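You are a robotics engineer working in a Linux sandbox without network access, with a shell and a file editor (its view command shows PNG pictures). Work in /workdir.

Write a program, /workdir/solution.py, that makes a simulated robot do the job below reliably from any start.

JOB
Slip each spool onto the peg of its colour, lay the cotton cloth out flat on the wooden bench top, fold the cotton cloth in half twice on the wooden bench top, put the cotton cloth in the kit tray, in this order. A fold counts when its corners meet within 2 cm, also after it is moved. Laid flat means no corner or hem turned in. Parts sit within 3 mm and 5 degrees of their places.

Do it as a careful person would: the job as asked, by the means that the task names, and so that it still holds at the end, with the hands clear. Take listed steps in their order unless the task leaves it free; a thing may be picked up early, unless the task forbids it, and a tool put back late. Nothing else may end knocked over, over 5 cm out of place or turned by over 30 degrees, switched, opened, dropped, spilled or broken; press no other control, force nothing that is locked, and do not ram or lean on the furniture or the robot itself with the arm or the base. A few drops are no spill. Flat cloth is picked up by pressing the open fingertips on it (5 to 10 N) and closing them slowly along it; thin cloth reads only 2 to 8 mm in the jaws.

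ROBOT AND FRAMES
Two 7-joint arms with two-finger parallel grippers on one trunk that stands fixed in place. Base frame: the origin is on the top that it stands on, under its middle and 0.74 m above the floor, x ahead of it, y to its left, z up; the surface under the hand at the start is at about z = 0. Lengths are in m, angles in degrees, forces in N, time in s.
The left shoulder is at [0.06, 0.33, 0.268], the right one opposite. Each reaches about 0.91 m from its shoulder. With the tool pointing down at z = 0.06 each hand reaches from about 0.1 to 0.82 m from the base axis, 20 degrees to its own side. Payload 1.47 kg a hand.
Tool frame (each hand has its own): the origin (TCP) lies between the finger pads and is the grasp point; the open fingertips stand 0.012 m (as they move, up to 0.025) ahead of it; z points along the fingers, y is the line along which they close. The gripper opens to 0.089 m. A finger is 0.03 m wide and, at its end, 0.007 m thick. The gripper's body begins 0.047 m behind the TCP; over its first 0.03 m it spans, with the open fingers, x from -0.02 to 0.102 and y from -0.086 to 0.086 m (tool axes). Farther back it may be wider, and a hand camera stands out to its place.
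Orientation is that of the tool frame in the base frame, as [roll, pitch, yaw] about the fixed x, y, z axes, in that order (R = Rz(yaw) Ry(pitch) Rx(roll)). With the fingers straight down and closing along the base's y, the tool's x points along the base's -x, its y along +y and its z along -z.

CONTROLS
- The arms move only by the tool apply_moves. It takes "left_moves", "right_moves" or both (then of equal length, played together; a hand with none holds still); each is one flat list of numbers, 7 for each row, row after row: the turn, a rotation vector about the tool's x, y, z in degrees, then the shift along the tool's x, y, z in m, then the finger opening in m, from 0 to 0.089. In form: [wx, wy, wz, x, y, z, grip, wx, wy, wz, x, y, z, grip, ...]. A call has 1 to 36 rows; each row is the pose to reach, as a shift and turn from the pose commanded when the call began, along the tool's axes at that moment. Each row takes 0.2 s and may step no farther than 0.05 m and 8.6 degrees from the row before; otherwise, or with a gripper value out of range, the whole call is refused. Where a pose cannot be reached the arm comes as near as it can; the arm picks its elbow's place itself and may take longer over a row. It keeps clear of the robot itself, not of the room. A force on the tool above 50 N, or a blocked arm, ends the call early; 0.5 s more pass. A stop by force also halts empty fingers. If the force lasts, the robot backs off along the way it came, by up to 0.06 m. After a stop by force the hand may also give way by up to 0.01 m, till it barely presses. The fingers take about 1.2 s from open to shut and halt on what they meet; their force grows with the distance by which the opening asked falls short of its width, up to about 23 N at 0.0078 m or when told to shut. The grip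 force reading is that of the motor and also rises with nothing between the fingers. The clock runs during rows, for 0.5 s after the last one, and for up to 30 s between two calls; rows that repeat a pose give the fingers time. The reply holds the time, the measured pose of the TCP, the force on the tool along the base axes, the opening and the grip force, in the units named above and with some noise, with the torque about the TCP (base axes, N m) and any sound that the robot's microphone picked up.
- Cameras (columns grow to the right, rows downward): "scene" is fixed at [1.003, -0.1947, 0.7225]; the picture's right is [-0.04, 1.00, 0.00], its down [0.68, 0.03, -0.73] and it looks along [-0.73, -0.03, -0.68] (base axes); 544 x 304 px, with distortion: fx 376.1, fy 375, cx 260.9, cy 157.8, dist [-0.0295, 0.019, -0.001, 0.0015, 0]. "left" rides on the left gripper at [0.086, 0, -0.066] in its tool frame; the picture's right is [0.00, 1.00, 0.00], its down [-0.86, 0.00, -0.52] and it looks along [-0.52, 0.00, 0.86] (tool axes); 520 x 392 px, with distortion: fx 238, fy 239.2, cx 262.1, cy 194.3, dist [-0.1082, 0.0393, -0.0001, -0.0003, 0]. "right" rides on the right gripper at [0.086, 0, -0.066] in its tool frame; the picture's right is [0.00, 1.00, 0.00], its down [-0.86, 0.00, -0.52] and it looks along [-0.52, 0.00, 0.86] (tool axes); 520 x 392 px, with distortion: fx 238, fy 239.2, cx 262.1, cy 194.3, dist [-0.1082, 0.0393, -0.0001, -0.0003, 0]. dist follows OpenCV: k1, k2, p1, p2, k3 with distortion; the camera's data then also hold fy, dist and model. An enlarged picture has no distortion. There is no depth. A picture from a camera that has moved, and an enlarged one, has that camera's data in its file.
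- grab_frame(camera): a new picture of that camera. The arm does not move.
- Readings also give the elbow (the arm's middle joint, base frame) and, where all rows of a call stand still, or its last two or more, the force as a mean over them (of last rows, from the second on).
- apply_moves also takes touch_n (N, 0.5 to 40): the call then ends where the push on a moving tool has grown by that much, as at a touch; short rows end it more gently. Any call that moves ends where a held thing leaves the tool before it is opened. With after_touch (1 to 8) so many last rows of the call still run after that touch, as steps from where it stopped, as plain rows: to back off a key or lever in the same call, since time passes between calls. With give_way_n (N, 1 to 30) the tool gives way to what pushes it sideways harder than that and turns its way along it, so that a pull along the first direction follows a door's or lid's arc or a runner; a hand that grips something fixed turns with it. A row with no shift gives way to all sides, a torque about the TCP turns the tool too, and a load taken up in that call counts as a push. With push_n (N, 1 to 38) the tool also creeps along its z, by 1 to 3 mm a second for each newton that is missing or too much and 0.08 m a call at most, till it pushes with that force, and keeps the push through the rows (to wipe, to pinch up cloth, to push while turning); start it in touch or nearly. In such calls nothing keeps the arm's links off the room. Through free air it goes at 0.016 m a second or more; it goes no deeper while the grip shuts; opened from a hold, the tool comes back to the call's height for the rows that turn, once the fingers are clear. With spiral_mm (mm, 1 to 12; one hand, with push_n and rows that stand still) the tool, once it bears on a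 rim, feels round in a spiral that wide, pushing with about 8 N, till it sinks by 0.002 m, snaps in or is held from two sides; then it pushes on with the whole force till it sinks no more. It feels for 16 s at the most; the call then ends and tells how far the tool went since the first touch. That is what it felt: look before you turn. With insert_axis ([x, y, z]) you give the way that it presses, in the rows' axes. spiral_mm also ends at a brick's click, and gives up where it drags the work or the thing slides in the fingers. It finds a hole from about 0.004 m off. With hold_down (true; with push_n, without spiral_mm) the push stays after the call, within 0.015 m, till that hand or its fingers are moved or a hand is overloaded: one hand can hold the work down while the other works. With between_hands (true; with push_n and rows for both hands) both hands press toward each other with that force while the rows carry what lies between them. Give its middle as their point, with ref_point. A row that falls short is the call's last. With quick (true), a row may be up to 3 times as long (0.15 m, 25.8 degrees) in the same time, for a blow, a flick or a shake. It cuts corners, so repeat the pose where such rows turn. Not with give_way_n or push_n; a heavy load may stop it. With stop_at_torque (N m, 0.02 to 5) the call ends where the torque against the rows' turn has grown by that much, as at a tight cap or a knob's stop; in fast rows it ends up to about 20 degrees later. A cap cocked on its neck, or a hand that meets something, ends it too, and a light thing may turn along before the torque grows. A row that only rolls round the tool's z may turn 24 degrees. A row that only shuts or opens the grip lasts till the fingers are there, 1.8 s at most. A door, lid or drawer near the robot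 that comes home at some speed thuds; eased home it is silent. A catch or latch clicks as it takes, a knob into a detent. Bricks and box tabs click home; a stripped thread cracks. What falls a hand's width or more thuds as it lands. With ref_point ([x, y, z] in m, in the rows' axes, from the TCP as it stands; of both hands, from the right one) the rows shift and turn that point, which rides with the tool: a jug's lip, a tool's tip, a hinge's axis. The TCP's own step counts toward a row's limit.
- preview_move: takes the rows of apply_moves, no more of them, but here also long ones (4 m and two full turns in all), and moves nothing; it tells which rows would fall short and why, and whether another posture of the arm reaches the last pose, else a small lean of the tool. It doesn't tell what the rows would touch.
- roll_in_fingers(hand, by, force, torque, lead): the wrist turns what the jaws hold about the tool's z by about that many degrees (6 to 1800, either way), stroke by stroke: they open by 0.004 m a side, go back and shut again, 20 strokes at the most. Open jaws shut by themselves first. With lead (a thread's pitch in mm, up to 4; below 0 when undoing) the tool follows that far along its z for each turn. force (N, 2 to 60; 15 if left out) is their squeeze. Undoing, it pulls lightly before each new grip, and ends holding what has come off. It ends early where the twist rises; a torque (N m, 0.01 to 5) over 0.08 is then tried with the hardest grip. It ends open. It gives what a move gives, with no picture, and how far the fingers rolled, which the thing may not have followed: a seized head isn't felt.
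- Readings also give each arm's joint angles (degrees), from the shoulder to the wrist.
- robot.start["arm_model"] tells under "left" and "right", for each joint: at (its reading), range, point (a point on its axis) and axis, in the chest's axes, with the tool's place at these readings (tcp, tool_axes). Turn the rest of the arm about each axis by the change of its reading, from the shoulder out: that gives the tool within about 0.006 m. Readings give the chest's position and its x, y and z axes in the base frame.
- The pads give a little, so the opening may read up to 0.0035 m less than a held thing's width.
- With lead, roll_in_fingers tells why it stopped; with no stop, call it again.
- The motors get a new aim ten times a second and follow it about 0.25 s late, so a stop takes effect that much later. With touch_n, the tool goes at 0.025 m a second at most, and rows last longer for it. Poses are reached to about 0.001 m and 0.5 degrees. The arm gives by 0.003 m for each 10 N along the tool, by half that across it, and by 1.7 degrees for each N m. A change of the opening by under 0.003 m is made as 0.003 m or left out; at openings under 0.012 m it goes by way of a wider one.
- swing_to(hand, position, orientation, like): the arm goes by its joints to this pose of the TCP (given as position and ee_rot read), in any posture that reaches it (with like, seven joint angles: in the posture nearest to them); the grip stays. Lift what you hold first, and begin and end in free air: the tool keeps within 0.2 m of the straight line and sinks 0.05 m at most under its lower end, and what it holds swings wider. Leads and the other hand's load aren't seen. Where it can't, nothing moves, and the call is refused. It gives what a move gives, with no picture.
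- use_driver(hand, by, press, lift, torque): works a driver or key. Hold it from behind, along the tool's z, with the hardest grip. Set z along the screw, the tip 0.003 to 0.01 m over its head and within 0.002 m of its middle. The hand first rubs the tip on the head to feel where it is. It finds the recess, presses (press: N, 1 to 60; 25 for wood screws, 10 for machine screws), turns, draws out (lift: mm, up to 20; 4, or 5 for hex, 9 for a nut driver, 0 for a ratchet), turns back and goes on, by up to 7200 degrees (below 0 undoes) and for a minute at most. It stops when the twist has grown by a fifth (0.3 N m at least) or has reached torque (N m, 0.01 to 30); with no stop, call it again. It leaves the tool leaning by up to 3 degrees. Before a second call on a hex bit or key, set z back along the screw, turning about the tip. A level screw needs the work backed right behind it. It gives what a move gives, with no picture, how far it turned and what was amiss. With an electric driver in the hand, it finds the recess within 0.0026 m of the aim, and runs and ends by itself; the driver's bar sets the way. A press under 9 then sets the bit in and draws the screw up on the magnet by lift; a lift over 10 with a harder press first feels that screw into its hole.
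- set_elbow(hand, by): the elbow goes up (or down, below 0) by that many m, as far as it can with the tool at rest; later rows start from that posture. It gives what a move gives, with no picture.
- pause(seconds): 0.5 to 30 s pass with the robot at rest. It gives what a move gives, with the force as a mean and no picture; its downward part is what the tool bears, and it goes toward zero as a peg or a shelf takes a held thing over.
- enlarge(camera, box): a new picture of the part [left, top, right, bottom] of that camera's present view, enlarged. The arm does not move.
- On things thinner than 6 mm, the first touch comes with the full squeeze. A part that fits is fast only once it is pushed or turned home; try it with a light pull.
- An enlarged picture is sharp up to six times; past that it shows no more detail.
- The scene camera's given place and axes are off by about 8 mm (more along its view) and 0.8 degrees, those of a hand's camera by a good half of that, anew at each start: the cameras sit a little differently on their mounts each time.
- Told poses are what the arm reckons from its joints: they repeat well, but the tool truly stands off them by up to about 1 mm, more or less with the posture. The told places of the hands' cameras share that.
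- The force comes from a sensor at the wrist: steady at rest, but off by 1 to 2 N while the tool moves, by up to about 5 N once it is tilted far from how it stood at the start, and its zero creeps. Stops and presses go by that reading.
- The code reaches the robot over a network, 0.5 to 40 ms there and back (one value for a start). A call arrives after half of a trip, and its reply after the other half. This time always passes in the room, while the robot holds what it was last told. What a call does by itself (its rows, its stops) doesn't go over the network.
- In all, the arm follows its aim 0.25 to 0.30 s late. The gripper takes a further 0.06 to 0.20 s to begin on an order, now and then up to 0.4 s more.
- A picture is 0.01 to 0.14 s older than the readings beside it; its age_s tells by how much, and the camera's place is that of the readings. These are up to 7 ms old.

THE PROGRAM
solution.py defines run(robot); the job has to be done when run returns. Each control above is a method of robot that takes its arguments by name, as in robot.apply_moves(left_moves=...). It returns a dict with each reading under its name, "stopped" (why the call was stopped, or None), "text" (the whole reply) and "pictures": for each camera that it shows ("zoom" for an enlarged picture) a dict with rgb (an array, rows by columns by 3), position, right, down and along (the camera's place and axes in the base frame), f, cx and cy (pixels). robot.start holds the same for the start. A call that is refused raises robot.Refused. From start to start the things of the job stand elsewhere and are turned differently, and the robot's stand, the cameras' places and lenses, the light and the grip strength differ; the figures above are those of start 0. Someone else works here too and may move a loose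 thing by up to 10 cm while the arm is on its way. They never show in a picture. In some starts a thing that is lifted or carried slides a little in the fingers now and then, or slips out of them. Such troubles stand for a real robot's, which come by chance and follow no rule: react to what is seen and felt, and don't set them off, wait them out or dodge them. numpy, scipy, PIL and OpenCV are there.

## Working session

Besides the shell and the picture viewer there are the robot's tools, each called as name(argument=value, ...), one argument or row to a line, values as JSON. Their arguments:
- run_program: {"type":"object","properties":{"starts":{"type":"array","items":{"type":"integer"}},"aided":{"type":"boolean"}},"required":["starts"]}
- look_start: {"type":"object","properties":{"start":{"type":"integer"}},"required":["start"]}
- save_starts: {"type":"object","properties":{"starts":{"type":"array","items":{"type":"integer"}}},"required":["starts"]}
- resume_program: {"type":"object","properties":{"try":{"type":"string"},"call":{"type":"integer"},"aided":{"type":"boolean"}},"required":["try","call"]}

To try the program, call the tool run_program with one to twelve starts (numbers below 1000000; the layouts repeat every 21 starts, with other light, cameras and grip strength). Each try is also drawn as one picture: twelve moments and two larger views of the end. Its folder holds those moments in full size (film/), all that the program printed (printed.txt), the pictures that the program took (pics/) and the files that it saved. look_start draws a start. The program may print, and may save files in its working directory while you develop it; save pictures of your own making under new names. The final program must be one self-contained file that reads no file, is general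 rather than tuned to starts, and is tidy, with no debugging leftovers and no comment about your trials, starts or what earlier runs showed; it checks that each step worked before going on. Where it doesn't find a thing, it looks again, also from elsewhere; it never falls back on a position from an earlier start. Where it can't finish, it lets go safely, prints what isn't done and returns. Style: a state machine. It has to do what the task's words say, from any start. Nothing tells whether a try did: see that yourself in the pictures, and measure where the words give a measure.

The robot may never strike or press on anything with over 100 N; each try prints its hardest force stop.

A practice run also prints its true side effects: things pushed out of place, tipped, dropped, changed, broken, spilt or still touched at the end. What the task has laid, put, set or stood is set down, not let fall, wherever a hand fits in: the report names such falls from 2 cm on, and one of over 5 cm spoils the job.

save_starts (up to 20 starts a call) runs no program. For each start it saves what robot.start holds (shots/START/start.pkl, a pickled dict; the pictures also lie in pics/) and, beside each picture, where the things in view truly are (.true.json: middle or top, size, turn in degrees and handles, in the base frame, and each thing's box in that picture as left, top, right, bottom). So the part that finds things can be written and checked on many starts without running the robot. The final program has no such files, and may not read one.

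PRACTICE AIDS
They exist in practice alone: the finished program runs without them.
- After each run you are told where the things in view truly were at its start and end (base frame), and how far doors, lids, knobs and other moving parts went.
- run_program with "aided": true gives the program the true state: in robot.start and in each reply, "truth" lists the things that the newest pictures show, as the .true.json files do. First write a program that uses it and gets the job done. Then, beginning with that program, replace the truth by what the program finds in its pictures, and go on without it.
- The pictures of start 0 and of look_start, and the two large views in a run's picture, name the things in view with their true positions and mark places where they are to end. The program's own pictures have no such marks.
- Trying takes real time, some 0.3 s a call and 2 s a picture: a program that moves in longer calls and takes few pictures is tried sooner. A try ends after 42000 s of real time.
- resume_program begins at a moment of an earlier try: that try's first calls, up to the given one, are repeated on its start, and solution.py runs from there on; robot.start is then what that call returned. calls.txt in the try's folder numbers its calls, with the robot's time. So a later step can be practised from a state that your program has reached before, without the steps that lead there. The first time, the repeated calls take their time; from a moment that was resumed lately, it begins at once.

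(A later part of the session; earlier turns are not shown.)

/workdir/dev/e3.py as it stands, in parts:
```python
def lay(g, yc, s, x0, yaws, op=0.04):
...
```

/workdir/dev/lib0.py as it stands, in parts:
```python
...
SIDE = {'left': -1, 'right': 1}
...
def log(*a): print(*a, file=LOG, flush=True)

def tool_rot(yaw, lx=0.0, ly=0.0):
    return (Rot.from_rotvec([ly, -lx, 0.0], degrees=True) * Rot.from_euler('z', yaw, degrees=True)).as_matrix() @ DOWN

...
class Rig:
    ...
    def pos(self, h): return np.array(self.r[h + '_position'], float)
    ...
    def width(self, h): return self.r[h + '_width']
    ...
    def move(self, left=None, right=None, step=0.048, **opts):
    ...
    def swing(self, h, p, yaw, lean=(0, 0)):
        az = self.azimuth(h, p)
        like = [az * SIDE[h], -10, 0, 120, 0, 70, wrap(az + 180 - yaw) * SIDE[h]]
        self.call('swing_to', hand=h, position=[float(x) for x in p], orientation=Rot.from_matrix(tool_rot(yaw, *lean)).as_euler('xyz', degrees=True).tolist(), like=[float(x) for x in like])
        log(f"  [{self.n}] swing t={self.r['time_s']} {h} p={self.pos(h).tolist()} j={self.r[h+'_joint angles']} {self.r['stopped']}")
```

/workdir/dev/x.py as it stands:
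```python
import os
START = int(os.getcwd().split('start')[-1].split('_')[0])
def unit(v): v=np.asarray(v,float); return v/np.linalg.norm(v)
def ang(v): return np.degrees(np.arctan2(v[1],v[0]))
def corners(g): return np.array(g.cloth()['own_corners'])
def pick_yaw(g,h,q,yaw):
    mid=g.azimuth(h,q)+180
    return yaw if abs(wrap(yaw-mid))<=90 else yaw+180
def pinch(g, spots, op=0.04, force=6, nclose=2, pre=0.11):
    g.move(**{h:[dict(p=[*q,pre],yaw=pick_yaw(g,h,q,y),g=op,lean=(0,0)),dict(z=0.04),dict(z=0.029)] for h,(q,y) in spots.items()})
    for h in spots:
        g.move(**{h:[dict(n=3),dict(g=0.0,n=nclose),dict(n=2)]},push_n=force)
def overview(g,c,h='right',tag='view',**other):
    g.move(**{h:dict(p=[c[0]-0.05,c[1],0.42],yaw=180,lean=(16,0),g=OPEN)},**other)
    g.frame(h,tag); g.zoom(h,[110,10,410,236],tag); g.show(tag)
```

View /workdir/dev/v.png

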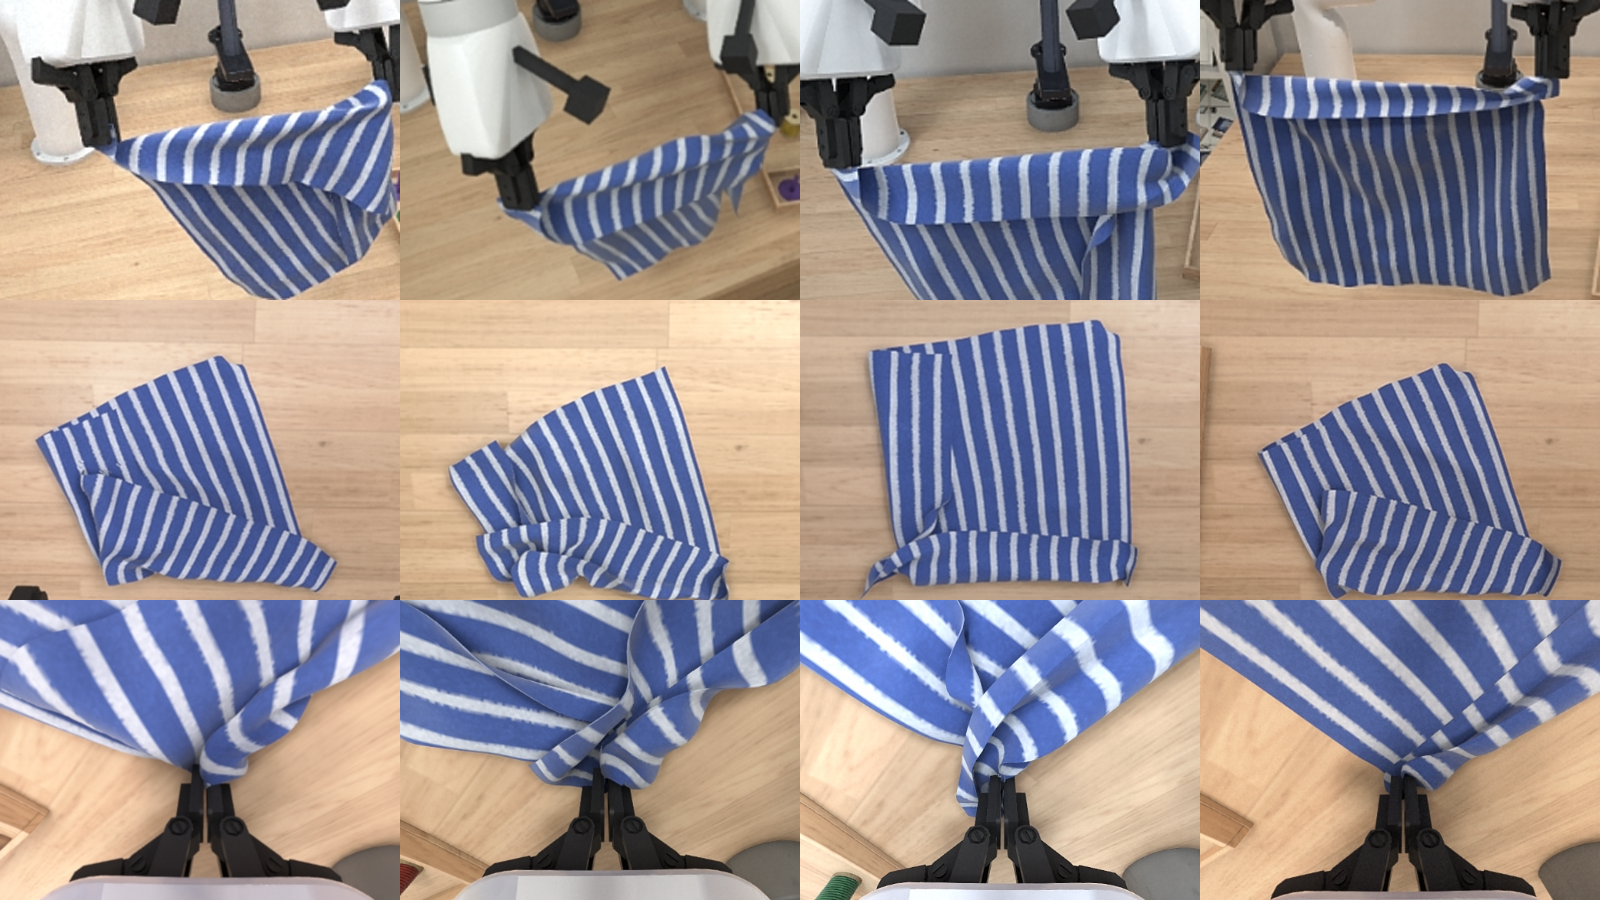

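```bash
cd /workdir; python3 - <<'E'
import re,glob
for f in sorted(glob.glob('runs/00[78]_*/log.txt')):
    L=[l for l in open(f) if ' t=' in l and 'w=' in l]
    out=[]; last={}; tp=0; tl=0
    for i,l in enumerate(L):
        t=float(re.search(r't=([\d.]+)',l)[1]); h=re.search(r't=[\d.]+ (\w)',l)[1]
        w=float(re.search(r' w=([\d.]+)',l)[1]); gf=float(re.search(r'gf=([\d.]+)',l)[1]); z=re.search(r'p=\[.*?, .*?, (.*?)\]',l)[1]
        if t!=tl: tp,tl=tl,t
        if h in last and last[h]>0.02 and w<0.02:
            nx=[m for m in L[i+1:] if re.search(r't=[\d.]+ (\w)',m)[1]==h][0]
            out.append(f"{h} dt={t-tp:.1f} z={z} w={w} gf={gf} -> "+re.search(r'w=[\d.]+ gf=[\d.]+',nx)[0])
        last[h]=w
    print(f[5:-8],' | '.join(out))
E
```

```text
007_start1 r dt=2.5 z=0.026 w=0.0 gf=20.9 -> w=0.0 gf=20.8 | l dt=2.8 z=0.1371 w=0.0 gf=21.6 -> w=0.0 gf=20.8
007_start12 r dt=2.6 z=0.0263 w=0.0017 gf=27.8 -> w=0.0017 gf=27.6 | l dt=6.6 z=0.0322 w=0.0043 gf=8.6 -> w=0.0033 gf=27.7
007_start19 r dt=6.5 z=0.0282 w=0.0026 gf=8.7 -> w=0.0023 gf=7.0 | l dt=2.6 z=0.0257 w=0.0 gf=22.4 -> w=0.0 gf=22.7
007_start2 r dt=2.5 z=0.0259 w=0.0017 gf=23.4 -> w=0.0017 gf=22.6 | l dt=2.6 z=0.026 w=0.002 gf=23.1 -> w=0.002 gf=22.9
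007_start4 r dt=2.6 z=0.0323 w=0.0027 gf=27.8 -> w=0.0016 gf=28.1 | l dt=6.6 z=0.0283 w=0.0032 gf=11.2 -> w=0.002 gf=27.6
007_start8 r dt=2.6 z=0.0261 w=0.0017 gf=27.2 -> w=0.0017 gf=28.4 | l dt=3.3 z=0.0259 w=0.0021 gf=27.7 -> w=0.0021 gf=28.2
008_start1 r dt=2.7 z=0.026 w=0.0 gf=22.9 -> w=0.0 gf=23.2 | l dt=7.1 z=0.026 w=0.003 gf=4.2 -> w=0.0015 gf=27.8
008_start11 r dt=3.5 z=0.026 w=0.0 gf=17.0 -> w=0.0 gf=17.1 | l dt=11.6 z=0.067 w=0.0 gf=0.1 -> w=0.0 gf=0.1
008_start12 r dt=3.2 z=0.026 w=0.0017 gf=28.1 -> w=0.0017 gf=28.1 | l dt=7.8 z=0.027 w=0.0023 gf=5.7 -> w=0.0026 gf=6.5
008_start14 r dt=3.4 z=0.026 w=0.0016 gf=27.6 -> w=0.0016 gf=27.9 | l dt=3.2 z=0.026 w=0.0 gf=23.1 -> w=0.0 gf=22.1
008_start18 r dt=7.1 z=0.026 w=0.0019 gf=3.4 -> w=0.0019 gf=3.4 | l dt=7.6 z=0.026 w=0.0016 gf=2.8 -> w=0.0003 gf=0.0
008_start2 r dt=7.3 z=0.026 w=0.002 gf=8.4 -> w=0.002 gf=7.0 | l dt=7.3 z=0.027 w=0.002 gf=8.3 -> w=0.002 gf=8.2
008_start20 r dt=7.2 z=0.026 w=0.002 gf=4.9 -> w=0.002 gf=4.1 | l dt=3.5 z=0.025 w=0.0015 gf=28.2 -> w=0.0015 gf=28.3 | l dt=7.4 z=0.025 w=0.0027 gf=4.8 -> w=0.0027 gf=4.3 | r dt=7.3 z=0.026 w=0.0 gf=1.1 -> w=0.0 gf=0.2
008_start3 r dt=4.0 z=0.028 w=0.0019 gf=27.6 -> w=0.0019 gf=27.6 | l dt=2.7 z=0.132 w=0.0 gf=20.9 -> w=0.0 gf=20.4
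008_start4 r dt=3.2 z=0.032 w=0.0027 gf=27.6 -> w=0.0016 gf=27.9 | l dt=3.2 z=0.028 w=0.01 gf=24.4 -> w=0.0027 gf=5.2
008_start5 r dt=2.7 z=0.027 w=0.0095 gf=23.9 -> w=0.0092 gf=22.0 | l dt=3.2 z=0.135 w=0.0 gf=20.7 -> w=0.0 gf=20.7
008_start8 r dt=4.1 z=0.031 w=0.0027 gf=27.8 -> w=0.0017 gf=28.6 | l dt=3.4 z=0.029 w=0.0021 gf=28.1 -> w=0.0021 gf=27.5
008_start9 r dt=7.1 z=0.026 w=0.0 gf=0.0 -> w=0.0 gf=0.1 | l dt=2.7 z=0.107 w=0.0 gf=21.9 -> w=0.0 gf=21.8
```

```bash
cd /workdir
cat > dev/e4.py <<'E'
def run(robot):
    g = Rig(robot); t0=time.time()
    g.swing('right',[0.48,-0.05,0.2],200)
    h='right'
    def rep(tag,t): log('RES',tag,f"dt={g.r['time_s']-t:.1f} w={g.width(h)} gf={g.r[h+'_gripper_force']} F={g.r[h+'_force'][2]} z={g.pos(h)[2]}")
    for k in range(3):
      for pat in 'ABCDEF':
        op=[0.04,0.06][START%2]
        g.move(right=[dict(p=[0.48,-0.05,0.04],g=op,n=3),dict(z=0.028)])
        t=g.r['time_s']
        if pat=='A': g.move(right=[dict(n=3),dict(g=0.0),dict(n=2)],push_n=6)
        if pat=='B': g.move(right=[dict(n=3),dict(g=0.0,n=3)],push_n=6)
        if pat=='C': g.move(right=[dict(n=3),dict(g=0.0)],push_n=6)
        if pat=='D':
            g.move(right=[dict(n=3),dict(g=0.012,n=3)],push_n=6); rep('D0',t)
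            g.move(right=[dict(g=0.0)])
        if pat=='E':
            g.move(right=[dict(n=3),dict(g=0.012,n=3)],push_n=6); rep('E0',t)
            g.move(right=[dict(g=0.0)],push_n=6)
        if pat=='F':
            g.move(right=[dict(n=4)],push_n=6); rep('F0',t)
            g.move(right=[dict(g=0.0,n=4)])
        rep(pat,t)
        g.move(right=dict(z=0.04)); rep(pat+'+',t)
    log('real',time.time()-t0)
E
cat dev/lib0.py dev/x.py dev/e4.py > solution.py
cat > dev/geo.py <<'E'
import numpy as np, cv2, pickle, glob
def project(pic, P):
    P=np.asarray(P,float); d=P-pic['position']
    z=d@pic['along']; x=(d@pic['right'])/z; y=(d@pic['down'])/z
    if 'dist' in pic:
        k1,k2,p1,p2,k3=pic['dist']; r2=x*x+y*y; f=1+r2*(k1+r2*(k2+r2*k3))
        x,y=x*f+2*p1*x*y+p2*(r2+2*x*x), y*f+p1*(r2+2*y*y)+2*p2*x*y
    return np.stack([pic['cx']+pic['f']*x, pic['cy']+pic.get('fy',pic['f'])*y],-1)
def top(pic,c,half,res,z=0.0,yaw=0):
    n=int(2*half/res); a=(np.arange(n)-n/2+0.5)*res
    U,V=np.meshgrid(-a,-a,indexing='ij'); cs,sn=np.cos(np.radians(yaw)),np.sin(np.radians(yaw))
    P=np.stack([c[0]+U*cs-V*sn,c[1]+U*sn+V*cs,np.full_like(U,z)],-1)
    uv=project(pic,P).astype(np.float32)
    return cv2.remap(pic['rgb'],uv[...,0],uv[...,1],cv2.INTER_CUBIC)
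E
python3 - <<'E'
import sys; sys.path.insert(0,'/workdir/dev')
from geo import *
ims=[]
for s in (2,11,20):
    k=pickle.load(open(glob.glob(f'/workdir/runs/008_start{s}/k*tray_zleft.pkl')[0],'rb'))
    t=[x for x in k['truth'] if x['name']=='kit tray' and 'centre' in x][0]
    im=top(k['pic'],t['centre'],0.2,0.0008,0.007,t['yaw'])[:,:,::-1].copy()
    for a in range(0,500,62): cv2.line(im,(250+int(62.5*(a//62-4)),0),(250+int(62.5*(a//62-4)),10),(0,0,0)); cv2.line(im,(0,250+int(62.5*(a//62-4))),(10,250+int(62.5*(a//62-4))),(0,0,0))
    ims.append(im)
cv2.imwrite('/workdir/dev/v.png',np.hstack(ims))
E
```

```text
(no output)
```

View /workdir/dev/v.png

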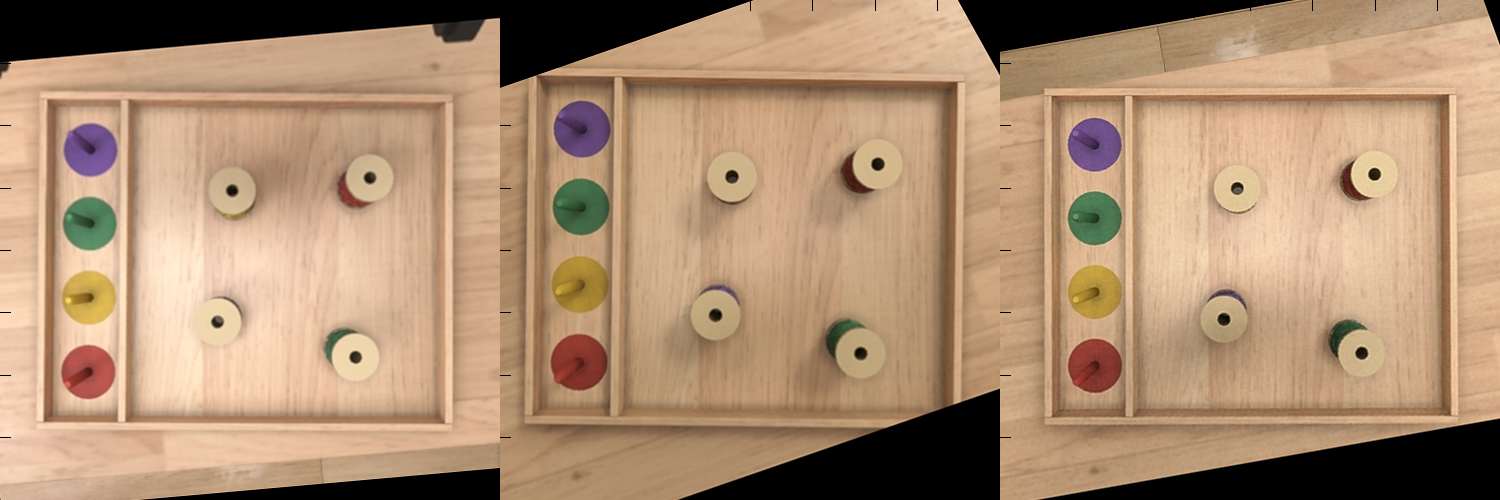

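run_program(
  starts=[2,3],
)

```text
start 2: the program ran to its end; ended at 120 s after 64 calls; force stops 0; side effects: none; picture: runs/009_start2/film.png
truly, at the start (base frame, m): twine spool middle [0.406, 0.414, 0.027], turned -5.0 degrees; twine spool middle [0.407, 0.313, 0.027], turned -5.0 degrees; twine spool middle [0.535, 0.392, 0.027], turned -5.0 degrees; twine spool middle [0.501, 0.295, 0.027], turned -5.0 degrees; cotton cloth middle [0.31, -0.317, 0.024], its own corners [[0.234, -0.409, 0.004], [0.303, -0.358, 0.022], [0.433, -0.393, 0.01], [0.286, -0.225, 0.001]], 25% lying open; wooden bench top top [0.218, 0.18, 0.0], turned 90.0 degrees; kit tray top [0.461, 0.35, 0.006], turned 175.0 degrees; kit tray middle [0.458, 0.319, 0.025], turned 175.0 degrees
truly, at the end (base frame, m): twine spool middle [0.406, 0.414, 0.027], turned -5.0 degrees; twine spool middle [0.407, 0.313, 0.027], turned -5.0 degrees; twine spool middle [0.535, 0.392, 0.027], turned -5.0 degrees; twine spool middle [0.501, 0.295, 0.027], turned -5.0 degrees; cotton cloth middle [0.31, -0.317, 0.024], its own corners [[0.234, -0.409, 0.004], [0.303, -0.358, 0.022], [0.433, -0.393, 0.01], [0.286, -0.225, 0.001]], 25% lying open; wooden bench top top [0.218, 0.18, 0.0], turned 90.0 degrees; kit tray top [0.461, 0.35, 0.006], turned 175.0 degrees; kit tray middle [0.458, 0.319, 0.025], turned 175.0 degrees

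start 3: the program ran to its end; ended at 125 s after 64 calls; force stops 0; side effects: none; picture: runs/009_start3/film.png
truly, at the start (base frame, m): twine spool middle [0.243, 0.301, 0.027], turned 67.0 degrees; twine spool middle [0.339, 0.271, 0.027], turned 67.0 degrees; twine spool middle [0.303, 0.417, 0.027], turned 67.0 degrees; twine spool middle [0.385, 0.354, 0.027], turned 67.0 degrees; cotton cloth middle [0.315, -0.363, 0.024], its own corners [[0.258, -0.474, 0.001], [0.327, -0.406, 0.024], [0.368, -0.386, 0.001], [0.221, -0.314, 0.001]], 21% lying open; wooden bench top top [0.218, 0.18, 0.0], turned 90.0 degrees; kit tray top [0.32, 0.333, 0.006], turned -113.0 degrees; kit tray middle [0.349, 0.321, 0.025], turned -113.0 degrees
truly, at the end (base frame, m): twine spool middle [0.243, 0.301, 0.027], turned 67.0 degrees; twine spool middle [0.339, 0.271, 0.027], turned 67.0 degrees; twine spool middle [0.303, 0.417, 0.027], turned 67.0 degrees; twine spool middle [0.385, 0.354, 0.027], turned 67.0 degrees; cotton cloth middle [0.315, -0.363, 0.024], its own corners [[0.258, -0.474, 0.001], [0.327, -0.406, 0.024], [0.368, -0.386, 0.001], [0.221, -0.314, 0.001]], 21% lying open; wooden bench top top [0.218, 0.18, 0.0], turned 90.0 degrees; kit tray top [0.32, 0.333, 0.006], turned -113.0 degrees; kit tray middle [0.349, 0.321, 0.025], turned -113.0 degrees
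```

```bash
cd /workdir; for s in 2 3; do echo == $s; grep "RES\|real" runs/009_start$s/log.txt | cut -c5- | awk '{k=substr($1,1,2); a[k]=a[k] " | " $2" "$3" "$4" "$5} END{for(k in a) print k, a[k]}' | sort; done
```

```text
== 2
30  |    
A  | dt=2.8 w=0.0 gf=18.7 F=6.3 | dt=2.6 w=0.0 gf=18.0 F=6.0 | dt=2.8 w=0.0 gf=18.6 F=5.9
A+  | dt=3.5 w=0.0 gf=18.6 F=0.0 | dt=3.3 w=0.0 gf=18.6 F=-0.3 | dt=3.7 w=0.0 gf=18.2 F=-0.3
B  | dt=3.8 w=0.0 gf=16.8 F=7.1 | dt=3.4 w=0.0 gf=18.5 F=4.2 | dt=3.5 w=0.0 gf=16.6 F=5.1
B+  | dt=4.6 w=0.0 gf=16.6 F=0.0 | dt=4.1 w=0.0 gf=18.9 F=0.0 | dt=4.3 w=0.0 gf=16.8 F=0.2
C  | dt=2.2 w=0.0 gf=18.8 F=3.7 | dt=2.6 w=0.0 gf=18.3 F=5.4 | dt=1.9 w=0.0 gf=18.7 F=6.2
C+  | dt=3.0 w=0.0 gf=18.5 F=0.0 | dt=3.5 w=0.0 gf=18.1 F=0.0 | dt=2.7 w=0.0 gf=18.7 F=-0.1
D  | dt=3.8 w=0.0 gf=18.5 F=5.6 | dt=5.4 w=0.0 gf=0.7 F=5.5 | dt=5.1 w=0.0 gf=18.6 F=4.2
D+  | dt=4.7 w=0.0 gf=18.4 F=-0.1 | dt=6.2 w=0.0 gf=0.1 F=0.0 | dt=5.9 w=0.0 gf=18.5 F=0.0
D0  | dt=2.6 w=0.0119 gf=1.0 F=5.6 | dt=3.7 w=0.0116 gf=0.1 F=5.4 | dt=3.7 w=0.0116 gf=0.1 F=5.1
E  | dt=5.1 w=0.0 gf=18.6 F=6.6 | dt=5.1 w=0.0 gf=18.4 F=6.2 | dt=4.9 w=0.0 gf=18.7 F=7.7
E+  | dt=6.7 w=0.0 gf=18.2 F=-0.2 | dt=5.9 w=0.0 gf=18.3 F=-0.3 | dt=5.7 w=0.0 gf=18.9 F=0.0
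E0  | dt=3.5 w=0.0112 gf=0.1 F=6.6 | dt=3.7 w=0.0116 gf=0.1 F=5.7 | dt=3.5 w=0.0119 gf=0.0 F=6.0
F  | dt=2.9 w=0.0296 gf=0.1 F=2.0 | dt=6.2 w=0.0 gf=12.4 F=7.7 | dt=2.9 w=0.0296 gf=0.0 F=0.6
F+  | dt=5.0 w=0.0 gf=18.4 F=0.1 | dt=6.9 w=0.0 gf=12.9 F=0.1 | dt=4.3 w=0.0 gf=18.2 F=-0.3
F0  | dt=1.3 w=0.0401 gf=0.3 F=6.7 | dt=1.4 w=0.0405 gf=0.4 F=6.9 | dt=1.4 w=0.0401 gf=0.5 F=6.5
== 3
31  |    
A  | dt=2.5 w=0.0 gf=22.4 F=5.7 | dt=3.0 w=0.0 gf=15.1 F=5.5 | dt=2.9 w=0.0 gf=21.7 F=4.7
A+  | dt=3.4 w=0.0 gf=22.2 F=-0.1 | dt=3.9 w=0.0 gf=15.1 F=0.2 | dt=3.9 w=0.0 gf=22.1 F=0.0
B  | dt=3.4 w=0.0 gf=22.5 F=7.1 | dt=2.5 w=0.0 gf=22.0 F=5.6 | dt=3.4 w=0.0 gf=22.2 F=5.2
B+  | dt=4.3 w=0.0 gf=22.3 F=0.1 | dt=3.4 w=0.0 gf=22.3 F=0.5 | dt=4.3 w=0.0 gf=22.2 F=0.1
C  | dt=2.6 w=0.0 gf=21.5 F=5.4 | dt=2.4 w=0.0 gf=22.6 F=6.1 | dt=2.5 w=0.0 gf=16.4 F=7.0
C+  | dt=3.5 w=0.0 gf=21.8 F=-0.3 | dt=3.3 w=0.0 gf=22.5 F=0.1 | dt=3.4 w=0.0 gf=16.8 F=0.3
D  | dt=3.6 w=0.0 gf=22.8 F=0.2 | dt=4.9 w=0.0 gf=22.1 F=5.1 | dt=3.6 w=0.0 gf=22.8 F=-0.1
D+  | dt=4.5 w=0.0 gf=23.0 F=0.0 | dt=5.8 w=0.0 gf=22.4 F=-0.1 | dt=4.4 w=0.0 gf=22.8 F=0.0
D0  | dt=2.5 w=0.0276 gf=0.1 F=0.4 | dt=3.7 w=0.0115 gf=0.0 F=5.3 | dt=2.5 w=0.0281 gf=0.1 F=1.3
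E  | dt=4.6 w=0.0 gf=21.8 F=2.7 | dt=4.6 w=0.0 gf=22.1 F=5.6 | dt=4.3 w=0.0 gf=22.7 F=5.5
E+  | dt=5.5 w=0.0 gf=21.6 F=0.1 | dt=5.6 w=0.0 gf=22.2 F=-0.1 | dt=5.0 w=0.0 gf=23.0 F=0.3
E0  | dt=3.1 w=0.012 gf=0.2 F=2.4 | dt=3.3 w=0.012 gf=0.0 F=6.0 | dt=2.9 w=0.012 gf=0.5 F=4.8
F  | dt=3.0 w=0.0425 gf=0.4 F=1.8 | dt=4.3 w=0.0 gf=23.2 F=10.6 | dt=4.2 w=0.0132 gf=0.0 F=2.2
F+  | dt=4.3 w=0.0 gf=21.2 F=-0.2 | dt=5.1 w=0.0 gf=22.7 F=-0.3 | dt=5.5 w=0.0 gf=20.6 F=0.2
F0  | dt=1.3 w=0.06 gf=0.3 F=4.3 | dt=1.4 w=0.06 gf=0.8 F=6.2 | dt=1.3 w=0.06 gf=0.3 F=3.7
```

```bash
cd /workdir
cat > dev/lay.py <<'E'
import json,numpy as np,glob
L=np.array([.06,.33]);R=np.array([.06,-.33])
for s in range(21):
    T=[]
    for f in glob.glob(f'shots/{s}/pics/*.true.json')+glob.glob(f'shots/{s+21}/pics/*.true.json'): T+=json.load(open(f))['things']
    t=[x for x in T if x['name']=='kit tray' and 'centre' in x][0]
    b=[x for x in T if 'bench' in x['name']]
    th=np.radians(t['yaw']);u=np.array([np.cos(th),np.sin(th)]);v=np.array([-u[1],u[0]]);c=np.array(t['centre'][:2])
    pegs=[c+.1275*v+a*u for a in (.09,.03,-.03,-.09)]
    sp=[c+a*u+b_*v for a,b_ in ((-.05,.02),(-.075,-.08),(.05,.01),(.06,-.09))]
    f=lambda P:' '.join(f'{np.linalg.norm(p-L):.2f}/{np.linalg.norm(p-R):.2f}' for p in P)
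    cs=np.array([c+a*.131*u+b_*.161*v for a in(-1,1) for b_ in(-1,1)]); k=cs[:,1].argmin()
    print(s,'pegs',f(pegs),'| spools',f(sp),'| comp',f([c-.0315*v]),'| low',cs[k].round(2),'front',b and round(b[0]['top'][0]+.4025,2),'right',b and round(b[0]['top'][1]-.7,2))
E
python3 dev/lay.py
python3 - <<'E'
import pickle,glob
for s in (2,11,20):
    k=pickle.load(open(glob.glob(f'/workdir/runs/008_start{s}/k*tray_zleft.pkl')[0],'rb'))
    d=pickle.load(open(f'/workdir/shots/{s}/start.pkl','rb'))['pictures']['left']
    print(s,{a:b for a,b in k['pic'].items() if a!='rgb'},k['r']['left_position'],k['r']['left_ee_rot'],d['f'],d['fy'],d['dist'])
E
```

```text
0 pegs 0.48/0.36 0.53/0.40 0.57/0.44 0.62/0.48 | spools 0.54/0.53 0.53/0.63 0.44/0.48 0.40/0.57 | comp 0.47/0.55 | low [ 0.53 -0.16] front 0.62 right -0.82
1 pegs 0.46/0.75 0.46/0.80 0.46/0.85 0.48/0.91 | spools 0.36/0.82 0.28/0.82 0.34/0.73 0.24/0.68 | comp 0.30/0.76 | low [0.54 0.22] front 0.62 right -0.47
2 pegs 0.32/0.61 0.38/0.63 0.44/0.67 0.50/0.70 | spools 0.45/0.77 0.48/0.87 0.35/0.73 0.36/0.82 | comp 0.40/0.79 | low [0.57 0.15] front 0.62 right -0.52
3 pegs 0.40/0.64 0.40/0.70 0.42/0.76 0.44/0.81 | spools 0.33/0.76 0.26/0.79 0.28/0.66 0.19/0.66 | comp 0.26/0.71 | low [0.45 0.14] front 0.62 right -0.52
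4 pegs 0.47/0.73 0.48/0.78 0.49/0.83 0.51/0.89 | spools 0.39/0.82 0.31/0.82 0.36/0.72 0.26/0.68 | comp 0.33/0.75 | low [0.55 0.18] front 0.62 right -0.52
5 pegs 0.42/0.92 0.37/0.89 0.31/0.86 0.26/0.83 | spools 0.27/0.75 0.26/0.65 0.37/0.80 0.39/0.72 | comp 0.32/0.73 | low [0.26 0.19] front 0.62 right -0.47
6 pegs 0.46/0.87 0.41/0.87 0.37/0.87 0.34/0.88 | spools 0.28/0.77 0.20/0.67 0.36/0.75 0.33/0.65 | comp 0.29/0.71 | low [0.4  0.14] front 0.57 right -0.52
7 pegs 0.26/0.75 0.22/0.69 0.19/0.64 0.17/0.59 | spools 0.28/0.58 0.38/0.54 0.33/0.68 0.42/0.67 | comp 0.35/0.62 | low [0.39 0.01] front 0.62 right -0.57
8 pegs 0.45/0.87 0.40/0.87 0.36/0.87 0.32/0.87 | spools 0.27/0.76 0.21/0.66 0.36/0.75 0.34/0.66 | comp 0.30/0.71 | low [0.43 0.14] front 0.62 right -0.52
9 pegs 0.37/0.62 0.40/0.68 0.45/0.73 0.50/0.79 | spools 0.40/0.79 0.39/0.87 0.31/0.71 0.26/0.77 | comp 0.34/0.78 | low [0.38 0.14] front 0.62 right -0.52
10 pegs 0.25/0.54 0.30/0.54 0.36/0.55 0.42/0.57 | spools 0.38/0.66 0.42/0.76 0.28/0.66 0.30/0.76 | comp 0.33/0.70 | low [0.45 0.06] front 0.62 right -0.57
11 pegs 0.52/0.93 0.47/0.91 0.42/0.91 0.38/0.90 | spools 0.34/0.80 0.28/0.70 0.43/0.80 0.41/0.71 | comp 0.37/0.75 | low [0.51 0.16] front 0.62 right -0.47
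12 pegs 0.20/0.76 0.18/0.70 0.17/0.64 0.18/0.58 | spools 0.28/0.64 0.38/0.64 0.29/0.74 0.39/0.77 | comp 0.33/0.70 | low [0.48 0.13] front [] right []
13 pegs 0.40/0.60 0.42/0.66 0.45/0.72 0.49/0.78 | spools 0.38/0.76 0.34/0.81 0.31/0.66 0.22/0.69 | comp 0.31/0.72 | low [0.41 0.1 ] front 0.62 right -0.52
14 pegs 0.33/0.58 0.38/0.62 0.43/0.66 0.48/0.71 | spools 0.40/0.75 0.41/0.84 0.30/0.69 0.28/0.77 | comp 0.34/0.75 | low [0.31 0.13] front 0.62 right -0.57
15 pegs 0.32/0.83 0.26/0.79 0.20/0.75 0.14/0.72 | spools 0.22/0.66 0.27/0.57 0.31/0.72 0.37/0.66 | comp 0.29/0.65 | low [0.26 0.09] front 0.57 right -0.57
16 pegs 0.30/0.84 0.26/0.78 0.23/0.72 0.21/0.66 | spools 0.32/0.71 0.42/0.71 0.37/0.81 0.46/0.84 | comp 0.39/0.77 | low [0.53 0.17] front 0.62 right -0.52
17 pegs 0.44/0.67 0.43/0.72 0.42/0.77 0.42/0.82 | spools 0.31/0.73 0.21/0.71 0.32/0.64 0.23/0.58 | comp 0.27/0.66 | low [0.2  0.14] front 0.62 right -0.57
18 pegs 0.53/0.76 0.52/0.81 0.52/0.86 0.53/0.90 | spools 0.41/0.81 0.32/0.78 0.41/0.72 0.31/0.66 | comp 0.36/0.74 | low [0.3  0.18] front 0.62 right -0.52
19 pegs 0.48/0.67 0.48/0.72 0.48/0.78 0.50/0.83 | spools 0.38/0.76 0.30/0.77 0.36/0.66 0.26/0.64 | comp 0.32/0.70 | low [0.53 0.12] front 0.62 right -0.57
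20 pegs 0.53/0.93 0.47/0.90 0.42/0.89 0.37/0.87 | spools 0.36/0.78 0.32/0.67 0.45/0.80 0.46/0.72 | comp 0.40/0.74 | low [0.56 0.15] front 0.62 right -0.52
2 {'position': array([0.4739, 0.3189, 0.3868]), 'right': array([ 1.1e-03, -1.0e+00, -3.0e-04]), 'down': array([-0.9653, -0.0011,  0.261 ]), 'along': array([-0.261 , -0.    , -0.9653]), 'f': 382.7, 'cx': 263.4, 'cy': 319.8, 'age_s': 0.099} [0.408, 0.319, 0.3002] [-180.0, -16.0, 0.0] 238.0 239.2 [-1.082e-01  3.930e-02 -1.000e-04 -3.000e-04  0.000e+00]
11 {'position': array([0.453 , 0.3583, 0.3862]), 'right': array([ 1.2e-03, -1.0e+00,  8.0e-04]), 'down': array([-9.641e-01, -9.000e-04,  2.657e-01]), 'along': array([-0.2657, -0.0011, -0.9641]), 'f': 382.7, 'cx': 263.4, 'cy': 319.8, 'age_s': 0.099} [0.388, 0.3574, 0.2998] [-180.0, -15.8, 0.1] 238.0 239.2 [-1.082e-01  3.930e-02 -1.000e-04 -3.000e-04  0.000e+00]
20 {'position': array([0.4792, 0.3311, 0.3864]), 'right': array([-5.e-04, -1.e+00, -3.e-04]), 'down': array([-9.650e-01,  4.000e-04,  2.625e-01]), 'along': array([-2.625e-01,  4.000e-04, -9.650e-01]), 'f': 382.7, 'cx': 263.4, 'cy': 319.8, 'age_s': 0.027} [0.4133, 0.3313, 0.3002] [-180.0, -15.9, -0.1] 238.0 239.2 [-1.082e-01  3.930e-02 -1.000e-04 -3.000e-04  0.000e+00]
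```

```bash
cd /workdir; python3 - <<'E'
import pickle,numpy as np,cv2
from scipy.spatial.transform import Rotation as Rot
for s in list(range(0,14))+[20]:
    d=pickle.load(open(f'shots/{s}/start.pkl','rb')); o=[]
    for h in ('left','right'):
        p=d['pictures'][h]; R=Rot.from_euler('xyz',d[h+'_ee_rot'],degrees=True).as_matrix()
        g=p['rgb'].max(2); m=(g[200:330]<60).astype(np.uint8); m=cv2.morphologyEx(m,cv2.MORPH_OPEN,np.ones((5,5)))
        t=[]
        for a,b in ((100,220),(310,430)):
            ys,xs=np.nonzero(m[:,a:b]); y0=ys.min(); t.append((round(xs[ys<y0+3].mean()+a),int(y0+200)))
        o.append(f"{h[0]} {((p['position']-d[h+'_position'])@R*1000).round(1)} f={p['f']} tips {t} span {t[1][0]-t[0][0]}")
    print(s,*o, d['pictures']['scene']['f'])
E
```

```text
0 l [ 87.3  -0.6 -65.4] f=238.0 tips [(153, 243), (372, 241)] span 219 r [ 87.6   0.6 -66.4] f=238.0 tips [(163, 246), (376, 245)] span 213 376.1
1 l [ 87.3   0.  -65.3] f=238.0 tips [(151, 254), (369, 255)] span 218 r [ 86.8   0.7 -66.7] f=238.0 tips [(155, 243), (363, 242)] span 208 393.9
2 l [ 85.8  -0.6 -65.2] f=238.0 tips [(159, 231), (374, 232)] span 215 r [ 86.7  -1.4 -64.1] f=238.0 tips [(175, 229), (373, 233)] span 198 407.6
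3 l [ 87.1   0.5 -65.4] f=238.0 tips [(147, 254), (358, 254)] span 211 r [ 86.3   1.  -66.2] f=238.0 tips [(168, 231), (369, 232)] span 201 407.6
4 l [ 86.2  -0.7 -65.3] f=238.0 tips [(166, 235), (368, 234)] span 202 r [ 87.1  -0.3 -66. ] f=238.0 tips [(157, 245), (362, 246)] span 205 382.5
5 l [ 85.9   1.2 -65.3] f=238.0 tips [(139, 241), (371, 242)] span 232 r [ 85.1  -0.3 -66.1] f=238.0 tips [(147, 238), (368, 237)] span 221 368.5
6 l [ 86.   -0.9 -65.2] f=238.0 tips [(147, 242), (359, 240)] span 212 r [ 87.1  -0.8 -66.6] f=238.0 tips [(155, 245), (366, 243)] span 211 407.6
7 l [ 87.3  -0.2 -65.7] f=238.0 tips [(139, 243), (373, 244)] span 234 r [ 86.9   0.7 -66.5] f=238.0 tips [(149, 232), (352, 232)] span 203 407.6
8 l [ 85.7   0.3 -65.6] f=238.0 tips [(162, 244), (365, 244)] span 203 r [ 85.7  -1.  -66.4] f=238.0 tips [(140, 249), (380, 250)] span 240 407.6
9 l [ 86.9  -0.8 -65.6] f=238.0 tips [(162, 245), (377, 245)] span 215 r [ 87.3   0.1 -66.4] f=238.0 tips [(150, 243), (365, 243)] span 215 407.6
10 l [ 86.4  -0.8 -65.3] f=238.0 tips [(146, 247), (375, 247)] span 229 r [ 85.1  -0.9 -62.3] f=238.0 tips [(154, 246), (356, 246)] span 202 407.6
11 l [ 86.9   0.9 -65.6] f=238.0 tips [(131, 253), (385, 255)] span 254 r [ 85.8   0.8 -66.1] f=238.0 tips [(154, 232), (368, 232)] span 214 407.6
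12 l [ 86.1  -0.8 -65.4] f=238.0 tips [(153, 235), (377, 235)] span 224 r [ 87.6  -0.6 -66.4] f=238.0 tips [(154, 240), (387, 242)] span 233 407.6
13 l [ 87.5   0.1 -65.1] f=238.0 tips [(155, 240), (366, 241)] span 211 r [ 86.9   0.9 -66.2] f=238.0 tips [(145, 232), (366, 234)] span 221 407.6
20 l [ 85.4   0.2 -65.6] f=238.0 tips [(162, 249), (369, 246)] span 207 r [ 85.9  -1.1 -66.5] f=238.0 tips [(159, 236), (363, 235)] span 204 391.5
```

```bash
cd /workdir
cat > dev/kin.py <<'E'
import numpy as np
from scipy.spatial.transform import Rotation as Rot
class Kin:
    def __init__(self, model, chest):
        self.at = np.array(model['at']); self.lo, self.hi = np.array(model['range']).T
        self.axis = np.array(model['axis']); self.axis /= np.linalg.norm(self.axis, axis=1)[:, None]
        self.point = np.array(model['point']) + chest
        self.tcp = np.array(model['tcp']) + chest
        self.tool = Rot.from_matrix(np.array(model['tool_axes']).T).as_matrix()
    def fk(self, q):
        turns = Rot.from_rotvec(self.axis * (q - self.at)[:, None], degrees=True).as_matrix()
        R, t, pts, axes = np.eye(3), np.zeros(3), [], []
        for T, a, p in zip(turns, self.axis, self.point):
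            pts.append(R @ p + t); axes.append(R @ a)
            t = t + R @ (p - T @ p); R = R @ T
        return np.array(pts), np.array(axes), R @ self.tcp + t, R @ self.tool
    def ik(self, q, p, R, steps=30, W=np.ones(7)):
        q = np.array(q, float)
        for _ in range(steps):
            pts, axes, p0, R0 = self.fk(q)
            e = np.r_[p - p0, Rot.from_matrix(R @ R0.T).as_rotvec() * 0.3]
            if np.linalg.norm(e) < 3e-4: return q, True
            J = np.vstack([np.cross(axes, p - pts).T, axes.T * 0.3]) * W
            for _ in range(2):
                dq = np.degrees(W * (J.T @ np.linalg.solve(J @ J.T + 1e-5 * np.eye(6), e)))
                dq *= min(1, 15 / np.abs(dq).max())
                out = (q + dq < self.lo + 1) | (q + dq > self.hi - 1)
                if not out.any(): break
                J[:, out] = 0
            q = np.clip(q + dq, self.lo + 1, self.hi - 1)
        return q, False
E
python3 - <<'E'
import sys,pickle,os; sys.path.insert(0,'dev')
from kin import *
d=pickle.load(open('shots/2/start.pkl','rb')); os.chdir('/tmp/start0'); exec(open('/workdir/dev/lib0.py').read())
K={h:Kin(d['arm_model'][h],np.array(d['chest position'])) for h in SIDE}
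k=K['left']
print(k.fk(np.array([6,2,51,155,-4,24,15.]))[2], k.fk(np.zeros(7))[0].round(3), k.fk(np.zeros(7))[1].round(2),k.fk(np.zeros(7))[2].round(3))
# emulate controller
def follow(h,q,a,b,W):
    for t in np.linspace(0,1,20):
        s=np.array(a)*(1-t)+np.array(b)*t; q,ok=K[h].ik(q,s[:3],tool_rot(*s[3:]),W=W)
    return q.round(0)
for W in (np.ones(7),np.array([.7,1,1,1,1,1,1]),np.array([1,1,1,1,1,1,3.])):
  print(follow('left',[5,-31,0,134,0,77,15],[.38,.3,.3,190,0,0],[.38,.05,.3,270,0,0],W),'real [-2,-13,38,116,9,75,124]')
  print(follow('left',[15,1,38,113,-1,67,53],[.35,-.049,.25,180,0,0],[.291,-.25,.029,105,0,0],W),'real [40,52,39,86,-36,56,13]')
rng=np.random.default_rng(0)
for r,z in ((.14,.04),(.14,.11),(.17,.04),(.17,.11),(.19,.04),(.19,.11),(.19,.2)):
    S=[]
    for i in range(150):
        q,ok=k.ik(np.array([0,-20,0,160,0,20,0])+rng.uniform(-1,1,7)*[120,30,120,10,150,40,90],np.array([.06+r*.95,.33+r*.3,z]),tool_rot(200),60)
        if ok and abs(q[1])<60: S.append((k.fk(q)[0][2][0],q))
    S.sort(key=lambda s:abs(s[1][4])+abs(s[1][2]))
    S=[s for s in S if s[0]>-.11]
    print(r,z,len(S),[s[1].round(0).astype(int).tolist() for s in S[:1]+S[len(S)//3::len(S)//3+1]])
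E
```

```text
[0.24325032 0.0402134  0.03029764] [[ 0.06   0.33   0.268]
 [ 0.06   0.33   0.268]
 [ 0.06   0.33   0.561]
 [ 0.113  0.33   0.561]
 [ 0.035  0.33   0.903]
 [ 0.035  0.33   0.903]
 [-0.041  0.33   1.   ]] [[ 0.  0. -1.]
 [ 0.  1.  0.]
 [-0.  0. -1.]
 [-0.  1.  0.]
 [ 0.  0. -1.]
 [-0.  1.  0.]
 [ 0.  0. -1.]] [-0.041  0.33   1.15 ]
[ -2. -14.  39. 116.   9.  75. 124.] real [-2,-13,38,116,9,75,124]
[ 40.  51.  39.  86. -36.  55.  14.] real [40,52,39,86,-36,56,13]
[  1. -13.  36. 116.   8.  75. 124.] real [-2,-13,38,116,9,75,124]
[ 36.  54.  44.  86. -42.  58.  16.] real [40,52,39,86,-36,56,13]
[ 18. -11.  21. 116.   4.  74. 128.] real [-2,-13,38,116,9,75,124]
[ 43.  50.  34.  86. -32.  54.  11.] real [40,52,39,86,-36,56,13]
0.14 0.04 50 [[-111, -54, 69, 176, -113, -55, 94], [-106, -43, 65, 174, -121, -45, 102], [51, -22, -52, 169, 144, -30, -126]]
0.14 0.11 24 [[-103, -59, 51, 169, -133, -66, 107], [-96, -52, 48, 168, -138, -60, 115], [-80, -39, 41, 165, -148, -51, 132]]
0.17 0.04 39 [[79, -51, -75, 170, 112, -54, -93], [76, -40, -72, 168, 120, -45, -100], [-104, 41, 107, 168, 119, -46, -100]]
0.17 0.11 19 [[-107, -57, 59, 164, -129, -66, 108], [64, -46, -55, 162, 135, -58, -113], [58, -40, -52, 161, 141, -53, -121]]
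0.19 0.04 40 [[-56, -57, 65, 180, 65, 57, -36], [82, -50, -79, 165, 112, -54, -96], [-112, -28, 77, 161, -130, -36, 120]]
0.19 0.11 22 [[77, -60, -63, 161, 124, -70, -101], [73, -53, -62, 160, 128, -64, -107], [-104, 59, 117, 161, 125, -69, -102]]
0.19 0.2 17 [[1, -24, -13, 145, 174, -59, -168], [64, -50, -47, 149, 144, -74, -119], [-94, -46, 46, 148, -147, -71, 129]]
```

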